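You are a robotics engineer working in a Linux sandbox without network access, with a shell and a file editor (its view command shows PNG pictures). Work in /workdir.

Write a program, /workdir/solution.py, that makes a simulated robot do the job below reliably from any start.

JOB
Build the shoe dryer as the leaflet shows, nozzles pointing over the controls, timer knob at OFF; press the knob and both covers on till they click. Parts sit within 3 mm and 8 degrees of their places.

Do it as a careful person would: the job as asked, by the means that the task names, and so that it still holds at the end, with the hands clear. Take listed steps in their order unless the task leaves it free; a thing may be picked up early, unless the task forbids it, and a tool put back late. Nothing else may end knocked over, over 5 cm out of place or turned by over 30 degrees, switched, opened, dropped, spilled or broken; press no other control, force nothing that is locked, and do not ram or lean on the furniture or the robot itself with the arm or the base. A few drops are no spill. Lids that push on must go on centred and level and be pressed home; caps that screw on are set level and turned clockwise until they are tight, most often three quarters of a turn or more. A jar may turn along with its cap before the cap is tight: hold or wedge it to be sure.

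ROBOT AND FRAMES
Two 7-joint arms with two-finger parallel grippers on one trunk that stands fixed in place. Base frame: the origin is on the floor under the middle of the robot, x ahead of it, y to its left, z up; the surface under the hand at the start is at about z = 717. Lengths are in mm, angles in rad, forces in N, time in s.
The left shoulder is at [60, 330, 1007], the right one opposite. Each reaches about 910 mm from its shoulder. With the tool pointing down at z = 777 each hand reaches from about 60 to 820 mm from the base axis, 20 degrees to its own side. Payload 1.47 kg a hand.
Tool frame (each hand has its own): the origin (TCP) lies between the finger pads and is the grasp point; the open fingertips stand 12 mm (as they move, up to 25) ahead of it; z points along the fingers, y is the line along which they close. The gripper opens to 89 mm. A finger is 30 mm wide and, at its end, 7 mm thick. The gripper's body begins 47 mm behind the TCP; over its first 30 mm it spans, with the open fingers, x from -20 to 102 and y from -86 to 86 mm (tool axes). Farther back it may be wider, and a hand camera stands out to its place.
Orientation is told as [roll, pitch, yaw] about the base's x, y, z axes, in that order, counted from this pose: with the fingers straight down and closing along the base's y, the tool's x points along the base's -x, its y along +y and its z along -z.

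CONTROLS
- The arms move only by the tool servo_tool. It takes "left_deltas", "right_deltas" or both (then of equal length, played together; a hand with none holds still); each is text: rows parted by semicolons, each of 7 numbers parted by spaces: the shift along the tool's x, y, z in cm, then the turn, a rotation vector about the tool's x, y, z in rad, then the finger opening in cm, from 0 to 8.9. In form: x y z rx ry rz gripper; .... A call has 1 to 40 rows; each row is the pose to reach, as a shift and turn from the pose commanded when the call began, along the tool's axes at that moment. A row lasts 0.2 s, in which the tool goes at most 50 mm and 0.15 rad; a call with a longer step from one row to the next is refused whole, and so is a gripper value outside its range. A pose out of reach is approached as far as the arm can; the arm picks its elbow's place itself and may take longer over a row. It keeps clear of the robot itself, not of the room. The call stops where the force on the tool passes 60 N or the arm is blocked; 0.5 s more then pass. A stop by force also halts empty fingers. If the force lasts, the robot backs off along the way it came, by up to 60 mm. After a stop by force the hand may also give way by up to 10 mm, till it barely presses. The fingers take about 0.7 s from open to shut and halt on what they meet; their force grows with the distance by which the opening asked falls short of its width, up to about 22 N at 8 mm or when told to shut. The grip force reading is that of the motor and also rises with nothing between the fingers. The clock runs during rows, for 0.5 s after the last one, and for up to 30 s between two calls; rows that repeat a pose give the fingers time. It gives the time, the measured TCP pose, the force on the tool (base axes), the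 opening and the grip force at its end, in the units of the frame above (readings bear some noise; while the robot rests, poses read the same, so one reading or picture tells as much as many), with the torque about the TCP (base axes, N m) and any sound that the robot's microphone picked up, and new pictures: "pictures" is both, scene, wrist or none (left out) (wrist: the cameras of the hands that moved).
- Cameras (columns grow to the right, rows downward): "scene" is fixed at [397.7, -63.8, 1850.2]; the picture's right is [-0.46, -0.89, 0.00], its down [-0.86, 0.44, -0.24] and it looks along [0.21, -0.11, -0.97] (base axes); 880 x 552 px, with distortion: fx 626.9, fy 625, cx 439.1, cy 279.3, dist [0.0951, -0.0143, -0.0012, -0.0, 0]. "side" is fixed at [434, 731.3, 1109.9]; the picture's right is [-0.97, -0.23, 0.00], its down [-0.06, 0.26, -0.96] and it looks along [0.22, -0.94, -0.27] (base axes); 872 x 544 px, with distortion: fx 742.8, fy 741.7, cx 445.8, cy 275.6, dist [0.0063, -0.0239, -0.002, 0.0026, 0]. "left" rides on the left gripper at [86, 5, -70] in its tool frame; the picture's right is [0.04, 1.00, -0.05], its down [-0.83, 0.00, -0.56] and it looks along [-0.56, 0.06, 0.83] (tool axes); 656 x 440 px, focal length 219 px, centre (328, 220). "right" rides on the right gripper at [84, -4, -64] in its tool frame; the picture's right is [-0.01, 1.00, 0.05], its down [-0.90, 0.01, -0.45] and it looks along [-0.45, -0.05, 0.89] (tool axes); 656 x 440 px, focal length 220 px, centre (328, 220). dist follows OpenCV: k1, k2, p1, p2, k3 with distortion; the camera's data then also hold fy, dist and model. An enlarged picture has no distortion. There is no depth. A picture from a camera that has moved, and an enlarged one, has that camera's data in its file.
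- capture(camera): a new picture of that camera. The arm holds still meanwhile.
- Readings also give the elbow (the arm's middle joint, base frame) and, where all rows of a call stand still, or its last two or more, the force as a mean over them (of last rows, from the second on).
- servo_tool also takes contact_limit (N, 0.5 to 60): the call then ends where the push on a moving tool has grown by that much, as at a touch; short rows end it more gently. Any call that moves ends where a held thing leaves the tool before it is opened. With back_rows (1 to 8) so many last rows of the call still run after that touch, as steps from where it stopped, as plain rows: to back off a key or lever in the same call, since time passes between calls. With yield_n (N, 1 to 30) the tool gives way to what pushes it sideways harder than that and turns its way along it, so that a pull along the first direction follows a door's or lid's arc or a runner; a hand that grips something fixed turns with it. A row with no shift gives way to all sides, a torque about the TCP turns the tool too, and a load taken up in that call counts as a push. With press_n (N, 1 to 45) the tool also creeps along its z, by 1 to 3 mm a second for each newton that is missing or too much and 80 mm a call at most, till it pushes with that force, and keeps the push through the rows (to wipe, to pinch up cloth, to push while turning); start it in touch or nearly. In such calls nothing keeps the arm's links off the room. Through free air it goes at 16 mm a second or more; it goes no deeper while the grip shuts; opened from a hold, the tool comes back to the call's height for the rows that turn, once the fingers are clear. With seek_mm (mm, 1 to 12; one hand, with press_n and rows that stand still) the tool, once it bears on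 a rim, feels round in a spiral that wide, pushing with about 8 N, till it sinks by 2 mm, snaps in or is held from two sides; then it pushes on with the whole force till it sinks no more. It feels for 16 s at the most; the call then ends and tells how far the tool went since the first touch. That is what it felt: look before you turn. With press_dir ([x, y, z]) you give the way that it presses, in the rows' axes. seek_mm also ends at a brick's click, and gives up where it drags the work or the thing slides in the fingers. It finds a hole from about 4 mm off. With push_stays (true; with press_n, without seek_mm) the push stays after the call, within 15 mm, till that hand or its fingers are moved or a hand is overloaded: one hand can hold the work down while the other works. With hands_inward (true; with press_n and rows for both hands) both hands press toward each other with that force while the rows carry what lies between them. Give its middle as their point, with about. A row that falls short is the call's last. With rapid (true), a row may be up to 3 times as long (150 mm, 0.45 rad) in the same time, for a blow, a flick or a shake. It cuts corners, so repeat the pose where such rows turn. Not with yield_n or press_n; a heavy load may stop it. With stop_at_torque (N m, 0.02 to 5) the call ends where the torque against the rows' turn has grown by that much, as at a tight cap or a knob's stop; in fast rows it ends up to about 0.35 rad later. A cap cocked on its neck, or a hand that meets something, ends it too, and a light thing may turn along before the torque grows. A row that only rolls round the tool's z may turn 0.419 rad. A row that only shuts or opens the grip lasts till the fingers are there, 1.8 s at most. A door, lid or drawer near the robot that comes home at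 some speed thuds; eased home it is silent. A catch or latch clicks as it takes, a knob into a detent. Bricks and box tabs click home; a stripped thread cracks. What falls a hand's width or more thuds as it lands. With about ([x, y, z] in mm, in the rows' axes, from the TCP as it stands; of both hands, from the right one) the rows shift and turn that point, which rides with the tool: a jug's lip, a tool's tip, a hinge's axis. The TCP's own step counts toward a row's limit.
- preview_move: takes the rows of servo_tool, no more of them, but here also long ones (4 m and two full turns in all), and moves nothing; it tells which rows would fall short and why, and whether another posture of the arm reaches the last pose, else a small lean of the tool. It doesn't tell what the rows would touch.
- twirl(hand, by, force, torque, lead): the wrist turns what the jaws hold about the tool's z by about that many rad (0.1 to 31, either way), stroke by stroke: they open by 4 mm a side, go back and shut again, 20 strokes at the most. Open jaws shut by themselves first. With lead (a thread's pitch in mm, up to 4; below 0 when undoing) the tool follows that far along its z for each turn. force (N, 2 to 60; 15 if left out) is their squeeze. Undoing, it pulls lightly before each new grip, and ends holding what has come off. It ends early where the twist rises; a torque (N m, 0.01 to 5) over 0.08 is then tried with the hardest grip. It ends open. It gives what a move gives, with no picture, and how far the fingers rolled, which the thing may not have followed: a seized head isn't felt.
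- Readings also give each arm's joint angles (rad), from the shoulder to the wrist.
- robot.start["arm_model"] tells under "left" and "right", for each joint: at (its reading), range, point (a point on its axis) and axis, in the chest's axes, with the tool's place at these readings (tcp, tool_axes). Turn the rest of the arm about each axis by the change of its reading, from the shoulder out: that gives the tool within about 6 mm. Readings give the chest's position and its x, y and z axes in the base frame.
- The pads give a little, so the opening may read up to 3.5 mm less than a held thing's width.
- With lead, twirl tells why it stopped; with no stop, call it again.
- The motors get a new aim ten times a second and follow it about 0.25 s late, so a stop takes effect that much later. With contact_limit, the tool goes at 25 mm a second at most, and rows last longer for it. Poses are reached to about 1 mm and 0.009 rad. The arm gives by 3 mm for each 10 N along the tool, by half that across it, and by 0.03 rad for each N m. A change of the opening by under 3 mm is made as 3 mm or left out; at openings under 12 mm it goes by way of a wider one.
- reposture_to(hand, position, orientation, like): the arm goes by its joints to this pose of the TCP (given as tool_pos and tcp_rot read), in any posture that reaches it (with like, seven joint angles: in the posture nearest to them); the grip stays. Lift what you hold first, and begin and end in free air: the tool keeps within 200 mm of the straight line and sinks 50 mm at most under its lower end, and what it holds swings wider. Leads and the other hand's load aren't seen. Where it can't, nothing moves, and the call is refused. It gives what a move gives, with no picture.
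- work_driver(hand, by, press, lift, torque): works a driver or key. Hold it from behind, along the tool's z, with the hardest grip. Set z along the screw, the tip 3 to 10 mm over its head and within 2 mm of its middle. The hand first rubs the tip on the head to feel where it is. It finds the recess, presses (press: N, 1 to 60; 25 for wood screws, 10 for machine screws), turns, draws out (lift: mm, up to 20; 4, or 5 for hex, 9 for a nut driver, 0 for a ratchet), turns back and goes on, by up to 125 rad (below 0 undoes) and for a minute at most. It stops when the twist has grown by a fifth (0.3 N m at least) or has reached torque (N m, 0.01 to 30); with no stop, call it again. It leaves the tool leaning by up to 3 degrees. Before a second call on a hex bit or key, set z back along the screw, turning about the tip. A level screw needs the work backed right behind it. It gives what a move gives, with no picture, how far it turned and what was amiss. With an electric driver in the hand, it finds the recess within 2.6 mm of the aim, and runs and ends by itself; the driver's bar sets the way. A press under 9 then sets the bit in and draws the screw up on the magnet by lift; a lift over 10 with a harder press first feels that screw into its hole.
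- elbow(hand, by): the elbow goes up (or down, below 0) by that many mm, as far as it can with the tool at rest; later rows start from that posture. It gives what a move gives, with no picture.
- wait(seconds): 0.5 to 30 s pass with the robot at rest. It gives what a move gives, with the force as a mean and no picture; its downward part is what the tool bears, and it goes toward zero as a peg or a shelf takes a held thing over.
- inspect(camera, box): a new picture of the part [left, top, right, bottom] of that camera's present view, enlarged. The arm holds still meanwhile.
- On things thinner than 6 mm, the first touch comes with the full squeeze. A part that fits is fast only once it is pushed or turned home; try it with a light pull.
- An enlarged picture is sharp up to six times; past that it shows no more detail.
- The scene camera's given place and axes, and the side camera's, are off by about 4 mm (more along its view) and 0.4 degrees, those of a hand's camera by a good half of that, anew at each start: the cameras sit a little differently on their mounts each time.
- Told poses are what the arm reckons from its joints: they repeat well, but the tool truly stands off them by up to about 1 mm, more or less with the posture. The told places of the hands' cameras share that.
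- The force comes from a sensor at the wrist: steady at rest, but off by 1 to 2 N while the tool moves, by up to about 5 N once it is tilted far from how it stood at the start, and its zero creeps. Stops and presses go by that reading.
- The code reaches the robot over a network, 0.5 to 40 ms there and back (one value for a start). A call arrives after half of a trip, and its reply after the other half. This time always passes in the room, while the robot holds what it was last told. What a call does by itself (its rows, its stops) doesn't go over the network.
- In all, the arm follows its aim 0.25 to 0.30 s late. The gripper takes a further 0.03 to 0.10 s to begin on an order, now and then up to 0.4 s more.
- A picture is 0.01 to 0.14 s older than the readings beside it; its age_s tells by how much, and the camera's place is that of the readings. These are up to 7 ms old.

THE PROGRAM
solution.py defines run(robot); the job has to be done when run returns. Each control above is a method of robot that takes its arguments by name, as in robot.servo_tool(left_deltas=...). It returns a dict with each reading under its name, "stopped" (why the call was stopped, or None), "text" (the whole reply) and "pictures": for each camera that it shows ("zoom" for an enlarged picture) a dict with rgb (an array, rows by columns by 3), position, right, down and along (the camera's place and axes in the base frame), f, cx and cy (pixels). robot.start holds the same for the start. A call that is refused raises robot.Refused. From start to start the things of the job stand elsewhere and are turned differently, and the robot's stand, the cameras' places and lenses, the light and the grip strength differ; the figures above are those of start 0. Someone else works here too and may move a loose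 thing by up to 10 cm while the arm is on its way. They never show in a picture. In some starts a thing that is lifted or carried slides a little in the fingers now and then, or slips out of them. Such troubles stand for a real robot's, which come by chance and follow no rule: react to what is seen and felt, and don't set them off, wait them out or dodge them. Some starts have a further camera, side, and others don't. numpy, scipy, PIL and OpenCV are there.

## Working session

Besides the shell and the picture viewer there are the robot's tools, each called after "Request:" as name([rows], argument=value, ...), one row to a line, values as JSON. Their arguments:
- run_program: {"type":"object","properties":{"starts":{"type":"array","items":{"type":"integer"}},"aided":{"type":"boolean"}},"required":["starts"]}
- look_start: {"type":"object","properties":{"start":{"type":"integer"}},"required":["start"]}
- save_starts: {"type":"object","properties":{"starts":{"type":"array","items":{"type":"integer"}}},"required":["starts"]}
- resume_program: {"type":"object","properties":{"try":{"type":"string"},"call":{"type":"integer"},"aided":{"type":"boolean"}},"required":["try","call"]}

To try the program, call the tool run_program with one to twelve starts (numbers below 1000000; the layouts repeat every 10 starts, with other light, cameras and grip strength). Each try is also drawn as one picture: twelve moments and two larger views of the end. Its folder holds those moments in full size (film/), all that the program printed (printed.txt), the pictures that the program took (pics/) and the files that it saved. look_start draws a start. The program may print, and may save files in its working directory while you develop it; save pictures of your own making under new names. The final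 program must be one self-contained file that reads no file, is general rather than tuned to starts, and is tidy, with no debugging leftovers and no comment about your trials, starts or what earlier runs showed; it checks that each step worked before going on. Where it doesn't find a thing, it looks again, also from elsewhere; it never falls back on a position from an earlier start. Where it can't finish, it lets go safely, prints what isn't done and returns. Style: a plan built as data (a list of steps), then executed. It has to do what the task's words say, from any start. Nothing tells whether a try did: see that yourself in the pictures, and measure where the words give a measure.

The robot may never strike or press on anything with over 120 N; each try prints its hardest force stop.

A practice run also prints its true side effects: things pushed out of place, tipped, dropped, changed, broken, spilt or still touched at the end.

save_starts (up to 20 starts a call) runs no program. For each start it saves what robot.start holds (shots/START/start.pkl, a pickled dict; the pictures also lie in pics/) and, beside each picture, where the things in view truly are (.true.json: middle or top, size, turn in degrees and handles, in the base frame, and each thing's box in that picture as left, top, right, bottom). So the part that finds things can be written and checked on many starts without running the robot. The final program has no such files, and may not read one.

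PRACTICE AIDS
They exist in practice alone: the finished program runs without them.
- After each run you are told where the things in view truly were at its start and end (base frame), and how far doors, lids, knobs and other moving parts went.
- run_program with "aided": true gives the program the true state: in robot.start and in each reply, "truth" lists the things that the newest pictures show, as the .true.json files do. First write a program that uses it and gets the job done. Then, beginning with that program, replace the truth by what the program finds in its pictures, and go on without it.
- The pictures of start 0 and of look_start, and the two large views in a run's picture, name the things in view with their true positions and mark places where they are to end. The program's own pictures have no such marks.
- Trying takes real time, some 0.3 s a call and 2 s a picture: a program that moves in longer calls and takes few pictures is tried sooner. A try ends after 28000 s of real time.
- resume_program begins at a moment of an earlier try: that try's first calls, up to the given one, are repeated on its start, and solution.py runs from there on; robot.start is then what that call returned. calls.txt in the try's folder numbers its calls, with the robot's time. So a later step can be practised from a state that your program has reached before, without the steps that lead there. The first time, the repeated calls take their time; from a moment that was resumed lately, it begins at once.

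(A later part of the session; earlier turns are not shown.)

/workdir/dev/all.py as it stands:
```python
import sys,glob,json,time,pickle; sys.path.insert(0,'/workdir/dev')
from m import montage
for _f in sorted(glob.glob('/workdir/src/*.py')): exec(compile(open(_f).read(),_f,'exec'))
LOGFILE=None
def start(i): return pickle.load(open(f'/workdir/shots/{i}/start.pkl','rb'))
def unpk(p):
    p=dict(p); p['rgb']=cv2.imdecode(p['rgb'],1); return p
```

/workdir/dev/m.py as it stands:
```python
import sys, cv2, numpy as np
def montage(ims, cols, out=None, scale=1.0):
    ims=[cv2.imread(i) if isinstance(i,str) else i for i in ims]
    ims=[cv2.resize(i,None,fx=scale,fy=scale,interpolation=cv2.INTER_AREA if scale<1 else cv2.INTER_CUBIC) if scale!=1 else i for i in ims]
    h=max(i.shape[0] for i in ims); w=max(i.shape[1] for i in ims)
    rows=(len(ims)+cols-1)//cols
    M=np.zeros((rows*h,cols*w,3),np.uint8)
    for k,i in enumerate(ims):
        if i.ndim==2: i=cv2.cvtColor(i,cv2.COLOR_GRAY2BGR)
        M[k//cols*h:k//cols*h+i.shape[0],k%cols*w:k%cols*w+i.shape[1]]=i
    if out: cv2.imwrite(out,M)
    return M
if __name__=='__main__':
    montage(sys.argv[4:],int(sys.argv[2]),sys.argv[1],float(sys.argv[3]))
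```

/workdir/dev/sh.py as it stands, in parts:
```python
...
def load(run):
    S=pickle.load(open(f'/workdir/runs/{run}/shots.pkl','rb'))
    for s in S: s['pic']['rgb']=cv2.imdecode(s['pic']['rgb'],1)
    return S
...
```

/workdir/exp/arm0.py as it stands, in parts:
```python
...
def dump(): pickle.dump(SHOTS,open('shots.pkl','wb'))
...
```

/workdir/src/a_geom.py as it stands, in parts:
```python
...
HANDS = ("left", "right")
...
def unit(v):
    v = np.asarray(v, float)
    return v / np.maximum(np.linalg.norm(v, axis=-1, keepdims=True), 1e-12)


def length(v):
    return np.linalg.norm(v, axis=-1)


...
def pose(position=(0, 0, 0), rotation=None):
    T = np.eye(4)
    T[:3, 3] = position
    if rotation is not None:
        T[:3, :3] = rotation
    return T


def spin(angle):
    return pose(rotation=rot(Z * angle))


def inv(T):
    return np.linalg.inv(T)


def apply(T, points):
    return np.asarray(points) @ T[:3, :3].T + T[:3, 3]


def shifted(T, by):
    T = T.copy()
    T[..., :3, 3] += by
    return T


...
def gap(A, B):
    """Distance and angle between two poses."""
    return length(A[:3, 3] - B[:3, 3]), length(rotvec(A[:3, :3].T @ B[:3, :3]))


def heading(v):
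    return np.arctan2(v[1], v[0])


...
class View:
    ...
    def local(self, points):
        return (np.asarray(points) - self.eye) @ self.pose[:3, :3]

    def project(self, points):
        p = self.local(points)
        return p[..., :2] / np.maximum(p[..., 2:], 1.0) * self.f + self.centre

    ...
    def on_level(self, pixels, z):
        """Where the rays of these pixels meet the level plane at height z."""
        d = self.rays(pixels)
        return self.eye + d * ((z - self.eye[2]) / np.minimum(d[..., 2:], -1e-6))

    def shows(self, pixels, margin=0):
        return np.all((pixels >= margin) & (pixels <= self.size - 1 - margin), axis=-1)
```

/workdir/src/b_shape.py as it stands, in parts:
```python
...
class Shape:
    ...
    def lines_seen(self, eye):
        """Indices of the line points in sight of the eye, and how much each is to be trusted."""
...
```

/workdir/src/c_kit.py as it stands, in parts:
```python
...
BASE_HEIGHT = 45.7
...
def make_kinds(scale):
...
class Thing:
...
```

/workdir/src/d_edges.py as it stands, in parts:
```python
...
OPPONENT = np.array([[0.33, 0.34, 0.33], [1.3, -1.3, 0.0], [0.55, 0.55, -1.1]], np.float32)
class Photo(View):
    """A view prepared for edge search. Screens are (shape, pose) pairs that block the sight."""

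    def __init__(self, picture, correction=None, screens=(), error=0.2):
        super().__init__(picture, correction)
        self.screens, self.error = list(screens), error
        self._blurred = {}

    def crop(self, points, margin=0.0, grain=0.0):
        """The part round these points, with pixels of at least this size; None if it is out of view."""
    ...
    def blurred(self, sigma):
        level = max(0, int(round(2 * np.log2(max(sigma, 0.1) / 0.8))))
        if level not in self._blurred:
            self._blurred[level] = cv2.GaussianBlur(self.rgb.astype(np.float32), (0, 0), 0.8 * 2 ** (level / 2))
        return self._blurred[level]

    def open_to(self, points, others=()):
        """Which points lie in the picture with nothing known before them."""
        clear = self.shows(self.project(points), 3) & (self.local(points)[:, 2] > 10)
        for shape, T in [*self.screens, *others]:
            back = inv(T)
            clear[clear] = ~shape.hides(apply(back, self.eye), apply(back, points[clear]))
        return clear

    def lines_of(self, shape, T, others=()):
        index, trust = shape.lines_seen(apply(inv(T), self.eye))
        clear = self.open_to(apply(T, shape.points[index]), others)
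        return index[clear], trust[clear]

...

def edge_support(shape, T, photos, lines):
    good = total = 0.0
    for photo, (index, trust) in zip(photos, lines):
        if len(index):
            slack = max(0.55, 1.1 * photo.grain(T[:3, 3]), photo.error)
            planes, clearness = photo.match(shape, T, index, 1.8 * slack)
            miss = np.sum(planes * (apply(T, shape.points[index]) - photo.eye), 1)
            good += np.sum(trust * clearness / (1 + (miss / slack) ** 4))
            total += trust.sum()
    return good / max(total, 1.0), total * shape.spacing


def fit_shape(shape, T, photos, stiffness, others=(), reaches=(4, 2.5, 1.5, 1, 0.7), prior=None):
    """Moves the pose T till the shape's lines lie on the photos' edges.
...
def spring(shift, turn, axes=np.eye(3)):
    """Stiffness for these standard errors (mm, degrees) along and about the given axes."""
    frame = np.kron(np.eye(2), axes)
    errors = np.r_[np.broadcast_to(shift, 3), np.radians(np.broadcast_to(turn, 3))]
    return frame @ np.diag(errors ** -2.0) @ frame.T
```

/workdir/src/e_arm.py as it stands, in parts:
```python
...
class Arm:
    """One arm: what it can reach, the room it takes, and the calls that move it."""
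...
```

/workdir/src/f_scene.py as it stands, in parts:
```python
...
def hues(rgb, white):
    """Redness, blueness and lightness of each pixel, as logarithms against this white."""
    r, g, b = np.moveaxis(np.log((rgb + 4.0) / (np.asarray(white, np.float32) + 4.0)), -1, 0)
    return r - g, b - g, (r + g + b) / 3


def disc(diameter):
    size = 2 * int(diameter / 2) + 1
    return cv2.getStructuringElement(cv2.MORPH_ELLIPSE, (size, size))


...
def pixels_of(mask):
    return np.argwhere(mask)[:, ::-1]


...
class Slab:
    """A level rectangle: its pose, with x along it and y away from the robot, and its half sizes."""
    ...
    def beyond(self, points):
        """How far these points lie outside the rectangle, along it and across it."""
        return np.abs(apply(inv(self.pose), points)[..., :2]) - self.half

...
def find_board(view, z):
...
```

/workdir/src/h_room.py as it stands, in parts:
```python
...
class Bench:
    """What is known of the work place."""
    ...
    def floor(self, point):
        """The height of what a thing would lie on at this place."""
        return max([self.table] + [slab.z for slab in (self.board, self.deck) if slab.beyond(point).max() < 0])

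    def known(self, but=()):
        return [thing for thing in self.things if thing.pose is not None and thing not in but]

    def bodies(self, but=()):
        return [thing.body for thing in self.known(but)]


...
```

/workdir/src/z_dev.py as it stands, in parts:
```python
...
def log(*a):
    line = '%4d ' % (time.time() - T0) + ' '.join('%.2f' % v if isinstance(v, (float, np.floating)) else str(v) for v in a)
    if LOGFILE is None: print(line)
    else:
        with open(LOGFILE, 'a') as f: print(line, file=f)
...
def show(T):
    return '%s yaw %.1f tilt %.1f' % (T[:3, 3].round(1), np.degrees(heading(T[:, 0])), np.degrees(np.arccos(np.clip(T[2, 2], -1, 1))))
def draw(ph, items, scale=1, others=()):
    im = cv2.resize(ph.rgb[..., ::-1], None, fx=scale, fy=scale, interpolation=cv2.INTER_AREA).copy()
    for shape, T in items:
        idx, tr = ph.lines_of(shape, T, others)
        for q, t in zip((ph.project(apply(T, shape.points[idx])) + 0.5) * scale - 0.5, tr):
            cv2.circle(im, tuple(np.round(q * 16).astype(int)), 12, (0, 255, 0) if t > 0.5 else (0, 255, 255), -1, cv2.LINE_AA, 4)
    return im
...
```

```bash
cd /workdir && cat > src/g_search.py <<'EOF'


# ======================================================================================
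# Finding parts in a picture
# ======================================================================================

EDGE_DIRECTIONS = 8
CELL = 1.5      # grid of the search


class Palette:
    """Tells the kit's colours apart for one camera, judged by the white base and the wooden board."""

    def __init__(self, photos, deck, board):
        def usual(points):
            pixels = [(photo, photo.project(points[photo.open_to(points)]).astype(int)) for photo in photos]
            return np.median(np.vstack([photo.rgb[at[:, 1], at[:, 0]] for photo, at in pixels]), 0)

        spread = np.array(list(itertools.product(np.linspace(-0.9, 0.9, 40), np.linspace(-0.9, 0.9, 20), [0])))
        bare = apply(board.pose, spread * [*board.half, 0])
        self.white = usual(apply(deck.pose, spread * [*deck.half, 0]))
        self.wood = hues(usual(bare[deck.beyond(bare).max(1) > 25]), self.white)

    def masks(self, rgb):
        red, blue, light = hues(rgb, self.white)
        warmth = (red - blue) / (self.wood[0] - self.wood[1])
        masks = {"red": red > self.wood[0] + 0.2, "blue": blue - red > 0.5, "green": (red < -0.1) & (blue < -0.06)}
        plain = (warmth < 0.4) & ~np.any(list(masks.values()), 0)
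        return masks | {"wood": (warmth > 0.5) & (red < self.wood[0] + 0.3), "grey": plain,
                        "black": plain & (light < self.wood[2] - 0.2), "white": plain & (light > -0.25)}


def from_above(photo, region, grain):
    """The picture as the same camera would take it looking straight down on this level region."""
    flat = copy.copy(photo)
    flat.pose = pose(photo.eye, region.pose[:3, :3] * [1, -1, -1])
    flat.f = (photo.eye[2] - region.z) / grain
    flat.size = 2 * np.ceil(region.half / grain).astype(int)
    flat.centre = flat.size / 2 - flat.local(region.pose[:3, 3])[:2] / grain
    before, after = (np.array([[v.f, 0, v.centre[0]], [0, v.f, v.centre[1]], [0, 0, 1]]) for v in (photo, flat))
    warp = after @ flat.pose[:3, :3].T @ photo.pose[:3, :3] @ inv(before)
    flat.rgb = cv2.warpPerspective(photo.rgb, warp, tuple(flat.size), borderMode=cv2.BORDER_REPLICATE)
    flat._blurred = {}
    return flat


def silhouette(view, shape, T):
    mask = np.zeros(view.size[::-1], np.uint8)
    triangles = apply(T, shape.triangles)
    for triangle in np.clip(view.project(triangles[(view.local(triangles)[..., 2] > 1).any(1)]), -2e4, 2e4):
        cv2.fillConvexPoly(mask, triangle.round().astype(np.int32), 1)
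    return mask.astype(bool)


def colour_share(kind, T, photos, others):
    """How much of a part at this pose shows the colour that it should have."""
    right = total = 0
    for photo in photos:
        points = apply(T, kind.shape.skin[::2])
        at = photo.project(points[photo.open_to(points, others)]).round().astype(int)
        right += photo.palette.masks(photo.blurred(0.8)[at[:, 1], at[:, 0]])[kind.colour].sum()
        total += len(at)
    return right / max(total, 1)


def overlap(body, other):
    """The share of one body's skin that lies on or in the other."""
    (shape, T), (other_shape, other_T) = body, other
    into = inv(other_T) @ T
    if length(apply(into, shape.middle) - other_shape.middle) > shape.radius + other_shape.radius:
        return 0.0
    points = apply(into, shape.skin[::3])
    distance, nearest = cKDTree(other_shape.skin).query(points, k=3)
    depth = np.sum((other_shape.skin[nearest] - points[:, None]) * other_shape.skin_normals[nearest], 2)
    alike = np.sum(shape.skin_normals[::3] @ into[:3, :3].T * other_shape.skin_normals[nearest[:, 0]], 1) > 0.5
    return np.mean((depth.min(1) > 1.5) | (alike & (distance[:, 0] < 4)))


class Search:
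    """Tries a kind's outlines all over a region of one picture."""

    def __init__(self, bench, photo, region):
        self.bench, self.region = bench, region
        fine = from_above(photo, region, CELL / 2)
        self.view = from_above(photo, region, CELL)
        self.view.centre, self.view.size = fine.centre / 2, fine.size // 2
        image = fine.blurred(0.8)
        masks = photo.palette.masks(image)
        hidden = ~photo.shows(photo.project(fine.on_level(np.indices(fine.size).T, region.z)))
        for screen in photo.screens:
            hidden |= silhouette(fine, *screen)
        for thing in bench.known():
            hidden |= silhouette(fine, *thing.body) & masks[thing.kind.colour]
        hidden = cv2.dilate(hidden.astype(np.uint8), disc(5)).astype(bool)
        tones = np.log(image + 18) @ OPPONENT.T
        dx, dy = (cv2.Sobel(tones, -1, *order, scale=0.2) for order in ((1, 0), (0, 1)))
        angles = np.arange(EDGE_DIRECTIONS) * np.pi / EDGE_DIRECTIONS
        rises = [length(dy * np.float32(np.cos(a)) - dx * np.float32(np.sin(a))) for a in angles]
        self.edges = []
        for k, rise in enumerate(rises):
            strength = np.maximum(rise - 1.5 * rises[k - EDGE_DIRECTIONS // 2], 0) * ~hidden
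            clearness = cv2.GaussianBlur(cv2.dilate(strength ** 2 / (strength ** 2 + 0.05 ** 2), disc(5)), (0, 0), 1)
            self.edges.append(clearness[::2, ::2])
        self.edges, self.hidden = np.array(self.edges), hidden[::2, ::2]
        self.masks = {colour: (mask & ~hidden)[::2, ::2].astype(np.float32) for colour, mask in masks.items()}

    def guesses(self, kind, rests):
        """Poses at which the kind may lie, the likeliest first."""
        shape, view, coloured = kind.shape, self.view, self.masks[kind.colour]
        layers = np.maximum([*(self.edges - 0.4 * self.edges.mean(0)), coloured], 0.45 * self.hidden).astype(np.float32)
        span = int(1.6 * shape.radius / CELL)
        lively = self.edges.max(0) * cv2.dilate(coloured, disc(3))
        cells = pixels_of((cv2.blur(coloured, (span, span)) > 0.06) & (cv2.blur(lively, (span, span)) > 0.05))
        spots = view.on_level(cells, self.region.z)
        found = []
        for rest in rests:
            height = apply(rest, shape.corners)[:, 2].max()
            patch = np.clip(7 * (view.eye[2] - self.region.z) / height, 25, 160)
            patches = np.unique(np.floor(spots[:, :2] / patch), axis=0, return_inverse=True)[1].ravel()
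            for number in np.unique(patches):
                here, middle = cells[patches == number], spots[patches == number].mean(0)
                for yaw in self.yaws(kind, rest):
                    T = pose(middle) @ spin(yaw) @ rest
                    scores = self.scores(layers, shape, T, here - view.project(middle))
                    for _ in range(2):
                        best = scores.argmax()
                        found.append((scores[best], shifted(T, view.on_level(here[best], self.region.z) - middle)))
                        scores = scores * (length(here - here[best]) > 25 / CELL)
        guesses = []
        for score, T in sorted(found, key=lambda item: -item[0])[:300]:
            centre = apply(T, shape.middle)
            ray = centre - view.eye
            T = shifted(T, ray * (self.bench.floor(centre) - self.region.z) / ray[2])
            rivals = [other for _, other in guesses if length(apply(other, shape.middle) - apply(T, shape.middle)) < 18]
            if score > 0.3 and len(rivals) < 3 and all(gap(T, other)[1] > 0.4 for other in rivals):
                guesses.append((score, T))
        return guesses

    def yaws(self, kind, rest):
        upright = abs(rest[2, 2]) > 0.99
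        period = 2 * np.pi / (kind.turns if upright or "tube" in kind.name else 1)
        if kind.colour == "wood":
            return heading(self.bench.board.pose[:, 0]) + np.array([0, np.pi / 2])
        reach = length(apply(rest, kind.shape.corners)[:, :2]).max()
        return np.linspace(0, period, int(np.ceil(period / max(6 / reach, 0.15) - 0.3)), endpoint=False)

    def scores(self, layers, shape, T, shifts):
        index, trust = shape.lines_seen(apply(inv(T), self.view.eye))
        index = index[np.searchsorted(np.cumsum(trust), np.linspace(0, 0.999, 70) * trust.sum())]
        points = apply(T, np.vstack([shape.points[index], shape.skin[:30]]))
        pixels = self.view.project(points)
        along = self.view.project(points[:70] + shape.tangents[index] @ T[:3, :3].T) - pixels[:70]
        layer = np.r_[np.round(heading(along.T) * EDGE_DIRECTIONS / np.pi) % EDGE_DIRECTIONS, [EDGE_DIRECTIONS] * 30]
        steps = np.array([1, layers.shape[2]])
        offsets = np.round(pixels + shifts[0]) @ steps + layer * layers[0].size
        values = layers.take(offsets.astype(int)[:, None] + (np.round(shifts - shifts[0]) @ steps).astype(int), mode="clip")
        return values[:70].mean(0) * np.minimum(values[70:].mean(0) + 0.2, 1)


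def rest_spring(shift=8.0, lift=4.0, tilt=10.0, yaw=20.0):
    return spring((shift, shift, lift), (tilt, tilt, yaw))


def fit_part(kind, T, photos, others, stiffness=None, reaches=(4, 3, 2, 1.5, 1, 0.7)):
    """Fits a part in these photos. Its support also tells whether the colour is right."""
    shape, stiffness = kind.shape, rest_spring() if stiffness is None else stiffness
    crops = [crop for photo in photos if (crop := photo.crop(apply(T, shape.corners), 12 + 2 * reaches[0], 0.2))]
    others = [(s, P) for s, P in others if length(apply(P, s.middle) - T[:3, 3]) < s.radius + 200]
    fit = fit_shape(shape, T, crops, stiffness, others, reaches)
    if kind.is_round and kind.turns <= 2 and fit.support < 0.9:
        turns = np.arange(0, 2 * np.pi / kind.turns, 0.2)
        best = max((fit.pose @ spin(angle) for angle in turns), key=lambda P: marks_support(shape, P, crops, others))
        fit = max(fit, fit_shape(shape, best, crops, stiffness, others, (2, 1.5, 1, 0.7)), key=lambda f: f.support)
    fit.support *= min(1.0, colour_share(kind, fit.pose, crops, others) + 0.3)
    return fit


def marks_support(shape, T, photos, others):
    """Support for those lines of a round part that move as it turns."""
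    moving = np.abs(np.sum(unit(shape.points * [1, 1, 0]) * shape.tangents, 1)) > 0.2
    lines = [photo.lines_of(shape, T, others) for photo in photos]
    return edge_support(shape, T, photos, [(index[moving[index]], trust[moving[index]]) for index, trust in lines], 1.2)[0]


def find_missing(bench, photos, region, names, unusual=False):
    """Looks in the first photo for things of these kinds whose place is not known; all photos have a say."""
    search = None
    for name in names:
        missing = [thing for thing in bench.things if thing.kind.name == name and thing.pose is None]
        if not missing:
            continue
        kind = missing[0].kind
        search = search or Search(bench, photos[0], region)

        def is_free(T):
            return all(overlap((kind.shape, T), body) < 0.25 for body in bench.bodies())

        guesses = search.guesses(kind, kind.rests[:None if unusual else len(kind.usual)])
        fits = []
        for score, T in itertools.islice((g for g in guesses if is_free(g[1])), 4 * len(missing) + 4):
            fits.append(fit_part(kind, T, photos, bench.bodies()))
            fits[-1].score = score  #DEV
        for fit in sorted(fits, key=lambda f: -f.support):
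            if not is_free(fit.pose): continue  #DEV
            log('    ', name, 'ok ' if missing and fit.support > 0.6 else '-- ', fit.score, fit.support, fit.seen, show(fit.pose)) if fit.support > 0.45 else 0  #DEV
            if missing and fit.support > 0.6 and fit.seen > 50 and is_free(fit.pose):
                missing.pop().pose = fit.pose
                search = None
EOF
python3 - <<'EOF'
p='/workdir/src/d_edges.py'; s=open(p).read()
s=s.replace("def edge_support(shape, T, photos, lines):","def edge_support(shape, T, photos, lines, least_slack=0.55):").replace("slack = max(0.55, 1.1","slack = max(least_slack, 1.1")
s=s.replace("screens=(), error=0.2):","screens=(), error=0.2, palette=None):").replace("self.screens, self.error = list(screens), error","self.screens, self.error, self.palette = list(screens), error, palette")
open(p,'w').write(s)
EOF
cat > dev/t_find.py <<'EOF'
exec(open('/workdir/dev/all.py').read())
COUNT={'nozzle':4,'drip cup':4,'air filter':1,'fan wheel':1,'intake cover':1,'long tube':2,'short tube':2,'cedar cover':1,'cedar block':1,'timer knob':1,'holder':4,'peg':4}
class R0:
    def __init__(s,st): s.start=st
def setup(i):
    D=pickle.load(open(f'runs/007_start{i}/survey.pkl','rb')); B,sc,C=pickle.load(open(f'runs/007_start{i}/cal.pkl','rb')); K=make_kinds(sc)
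    st=D['start']; st['pictures']={c:unpk(p) for c,p in st['pictures'].items()}
    M=Photo(unpk(D['mosaic']),C['scene']); ph=Photo(unpk(D['scene']),C['scene'])
    bench=Bench([Arm(R0(st),s) for s in HANDS],find_board(ph,B[2,3]-BASE_HEIGHT*sc)); bench.base=Thing(K['base'],B,True); bench.deck=Slab(B,np.array([144.5,72.2])*sc)
    bench.things=[bench.base]+[Thing(K[n]) for n,c in COUNT.items() for _ in range(c)]
    M.palette=Palette([M],bench.deck,bench.board)
    return D,K,M,bench
if __name__=='__main__':
    ims=[]
    for i in map(int,sys.argv[1:]):
        D,K,M,bench=setup(i); t=time.time(); print(i,M.palette.white,np.round(M.palette.wood,2))
        region=Slab(bench.board.pose,bench.board.half+[170,110])
        find_missing(bench,[M],region,list(COUNT))
        print(i,'missing',[t_.kind.name for t_ in bench.things if t_.pose is None],'%.1f'%(time.time()-t))
        for tr in D['start']['truth'] if 0 else []: print(tr)
        pickle.dump([(t_.kind.name,t_.pose) for t_ in bench.things],open(f'runs/007_start{i}/things.pkl','wb'))
        fl=from_above(M,Slab(bench.board.pose@pose([40,0,0]),bench.board.half+[90,50]),0.55); ims.append(draw(fl,bench.bodies(),1,bench.bodies()))
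    montage(ims,1,'v/a.png')
EOF
python3 dev/t_find.py 10 14 | cut -c1-150
```

```text
10 [132. 122. 117.] [ 0.15 -0.28 -0.36]
   3      nozzle ok  0.69 0.85 406.40 [744.3 142.7 729.5] yaw -11.6 tilt 52.6
   3      nozzle ok  0.70 0.85 358.40 [803.4  66.8 725.6] yaw 166.5 tilt 1.4
   3      nozzle ok  0.69 0.82 396.80 [ 667.  -516.2  726.2] yaw -13.3 tilt 1.5
   3      nozzle ok  0.70 0.73 403.20 [ 583.3 -492.3  727.5] yaw -11.6 tilt 5.8
   4      drip cup ok  0.73 0.92 440.64 [ 442.1 -559.1  724.8] yaw 111.2 tilt 0.1
   4      drip cup ok  0.75 0.92 430.08 [ 496.  -424.5  724.9] yaw -90.3 tilt 0.0
   4      drip cup ok  0.76 0.92 405.76 [596.  102.5 723.5] yaw 103.3 tilt 0.2
   4      drip cup ok  0.79 0.90 400.64 [871.4 125.  724.6] yaw 115.8 tilt 0.3
   4      air filter ok  0.82 0.94 329.60 [ 498.4 -198.6  716.8] yaw 2.8 tilt 12.4
   5      fan wheel ok  0.64 0.75 862.08 [ 532.1 -147.7  726. ] yaw 0.3 tilt 0.2
   6      intake cover ok  0.81 0.98 953.60 [ 589.  -288.   723.5] yaw 0.1 tilt 0.5
  11      long tube ok  0.71 0.95 431.36 [700.2   6.7 724.8] yaw 80.8 tilt 0.1
  11      long tube ok  0.75 0.78 431.36 [762.1  -4.3 725.1] yaw 80.8 tilt 0.6
  11      long tube --  0.59 0.56 364.80 [ 866.3 -191.7  732.6] yaw 178.9 tilt 91.3
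  11      long tube --  0.57 0.56 442.24 [ 886.9 -347.9  727.6] yaw 172.3 tilt 89.6
  11      long tube --  0.58 0.54 442.24 [815.9 -14.7 734. ] yaw 79.6 tilt 88.4
  11      long tube --  0.57 0.46 406.40 [ 860.3 -218.1  732.9] yaw 174.2 tilt 91.2
  11      long tube --  0.57 0.46 413.76 [723.7  -1.2 725.1] yaw 80.3 tilt 1.7
  15      short tube ok  0.74 0.95 330.24 [ 719.5 -464.3  723.6] yaw 78.9 tilt 0.2
  15      short tube ok  0.75 0.95 329.60 [ 573.  -422.   724.7] yaw 167.4 tilt 0.1
  15      short tube --  0.53 0.87 102.40 [551.  353.1 720.5] yaw 20.2 tilt 78.6
  15      short tube --  0.53 0.54 291.20 [ 911.7 -141.7  732.2] yaw -53.3 tilt 91.6
  15      short tube --  0.52 0.54 291.20 [647.7 232.4 731.3] yaw 75.8 tilt 94.8
  15      short tube --  0.53 0.53 291.20 [925.8 -66.2 727.4] yaw 171.7 tilt 88.6
  16      cedar cover ok  0.48 0.85 304.96 [ 582.3 -583.   724.3] yaw -176.5 tilt 5.2
  16      cedar cover --  0.52 0.62 76.48 [533.2 363.5 716.7] yaw 20.6 tilt 5.0
  17      cedar block ok  0.72 0.94 142.72 [ 642.2 -605.1  724.8] yaw -0.6 tilt 0.3
  18      timer knob ok  0.63 0.84 153.60 [577.9  49.2 722.7] yaw 98.8 tilt 6.8
  19      holder ok  0.49 0.87 138.88 [804.   67.6 724.6] yaw -12.6 tilt 3.4
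  19      holder ok  0.49 0.80 140.48 [719.   87.7 725.3] yaw -12.6 tilt 2.3
  19      holder ok  0.49 0.79 170.24 [ 667.2 -516.2  726.4] yaw -13.3 tilt 1.0
  19      holder ok  0.48 0.78 168.64 [ 582.3 -497.   725.6] yaw -13.4 tilt 1.7
  20      peg ok  0.67 0.83 130.56 [ 686.2 -437.   724.3] yaw -103.3 tilt 0.5
  20      peg ok  0.59 0.79 109.76 [ 601.1 -417.2  724.3] yaw -103.8 tilt 0.4
  20      peg ok  0.40 0.68 47.36 [735.2  62.4 724.6] yaw -101.4 tilt 2.5
  20      peg ok  0.51 0.65 96.32 [ 495.  -421.3  725.1] yaw -92.3 tilt 9.9
  20      peg --  0.40 0.58 53.76 [ 793.6 -387.   724.2] yaw -102.9 tilt 0.3
  20      peg --  0.42 0.49 81.28 [ 675.4 -612.8  724.6] yaw -11.5 tilt 3.3
  20      peg --  0.43 0.48 97.92 [ 613.3 -598.6  724.5] yaw -10.0 tilt 5.0
10 missing ['peg'] 19.9
14 [167. 171. 175.] [ 0.17 -0.17 -0.63]
  23      nozzle ok  0.63 0.88 414.40 [692.2 336.8 732. ] yaw -81.1 tilt 63.8
  23      nozzle ok  0.71 0.86 419.20 [ 846.9 -320.6  727. ] yaw 143.3 tilt 60.3
  23      nozzle ok  0.69 0.85 412.80 [791.  321.8 724.2] yaw -82.8 tilt 54.6
  23      nozzle ok  0.71 0.79 401.60 [ 728.9 -248.9  725.8] yaw 17.4 tilt 54.8
  23      nozzle --  0.54 0.49 329.60 [727.5 307.3 719.4] yaw -59.8 tilt 0.6
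  24      drip cup ok  0.77 0.91 423.36 [ 634.8 -210.3  720.3] yaw 131.2 tilt 0.4
  24      drip cup ok  0.75 0.91 430.08 [537.9 361.  719.7] yaw -117.4 tilt 0.6
  24      drip cup ok  0.82 0.91 423.36 [ 647.6 -292.8  720.7] yaw 29.2 tilt 0.2
  24      drip cup ok  0.82 0.90 430.08 [584.4 272.7 720.5] yaw 49.7 tilt 0.5
  24      air filter ok  0.80 0.90 329.60 [ 552.2 -110.9  709.3] yaw 4.0 tilt 5.3
  24      fan wheel ok  0.61 0.73 863.68 [561.5 175.2 721.3] yaw 4.2 tilt 0.1
  25      intake cover ok  0.81 0.93 1004.80 [656.  -78.7 718.1] yaw 4.8 tilt 0.9
  31      long tube ok  0.68 0.91 454.08 [747.1 229.6 724. ] yaw 96.8 tilt 0.2
  31      long tube ok  0.71 0.90 454.08 [659.5 218.5 724. ] yaw 95.4 tilt 0.1
  31      long tube --  0.57 0.67 371.20 [ 981.4 -207.9  731. ] yaw 3.0 tilt 95.2
  31      long tube --  0.61 0.65 414.40 [ 980.9 -203.2  731.2] yaw -107.8 tilt 92.8
  31      long tube --  0.52 0.60 414.40 [971.  -66.3 729.6] yaw -21.4 tilt 92.8
  31      long tube --  0.52 0.53 307.20 [841.3 -29.2 780.2] yaw 7.0 tilt 90.7
  35      short tube ok  0.61 0.73 332.48 [ 704.9 -510.3  726.1] yaw 112.3 tilt 89.3
  35      short tube ok  0.58 0.66 332.48 [ 754.5 -517.8  730. ] yaw -29.3 tilt 93.3
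  35      short tube --  0.56 0.64 296.00 [ 978.  -144.2  728.7] yaw -107.6 tilt 93.0
  35      short tube --  0.51 0.52 311.36 [815.5  50.8 767.1] yaw 97.4 tilt 3.9
  35      short tube --  0.55 0.51 332.48 [ 996.2 -142.1  720.8] yaw 5.7 tilt 87.0
  36      cedar cover ok  0.71 0.88 405.76 [ 701.6 -167.8  717.5] yaw 103.0 tilt 7.1
  36      cedar block ok  0.71 0.89 171.20 [ 834.  -233.   720.8] yaw -4.9 tilt 1.6
  38      timer knob ok  0.60 0.75 166.40 [656.2  67.9 720. ] yaw -148.7 tilt 0.7
  38      timer knob --  0.39 0.51 62.40 [ 720.6 -451.6  712.8] yaw -170.8 tilt 6.8
  38      timer knob --  0.36 0.50 62.40 [ 720.8 -451.8  712.9] yaw -16.2 tilt 7.6
  38      timer knob --  0.37 0.48 68.80 [ 720.7 -451.6  712.9] yaw -21.6 tilt 7.3
  39      holder ok  0.68 0.88 328.00 [ 813.5 -290.6  723.1] yaw 7.1 tilt 0.4
  39      holder ok  0.54 0.84 157.12 [ 729.4 -301.8  721.8] yaw 8.0 tilt 10.6
  39      holder ok  0.61 0.78 283.84 [649.5 301.2 721.5] yaw 7.1 tilt 1.4
  39      peg ok  0.67 0.83 138.24 [ 803.6 -208.3  720.3] yaw -82.8 tilt 0.4
  39      peg ok  0.65 0.79 138.24 [ 715.5 -219.4  720.5] yaw -83.4 tilt 1.2
  39      peg ok  0.39 0.67 58.24 [ 812.6 -294.   720.9] yaw 5.9 tilt 4.5
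  39      peg --  0.46 0.59 117.44 [ 645.7 -291.4  721.4] yaw 26.1 tilt 8.9
  39      peg --  0.49 0.51 116.16 [509.5 377.3 720.8] yaw -85.0 tilt 5.7
  39      peg --  0.42 0.46 138.24 [688.7 310.  721.2] yaw 10.2 tilt 1.4
14 missing ['holder', 'peg'] 19.4
```

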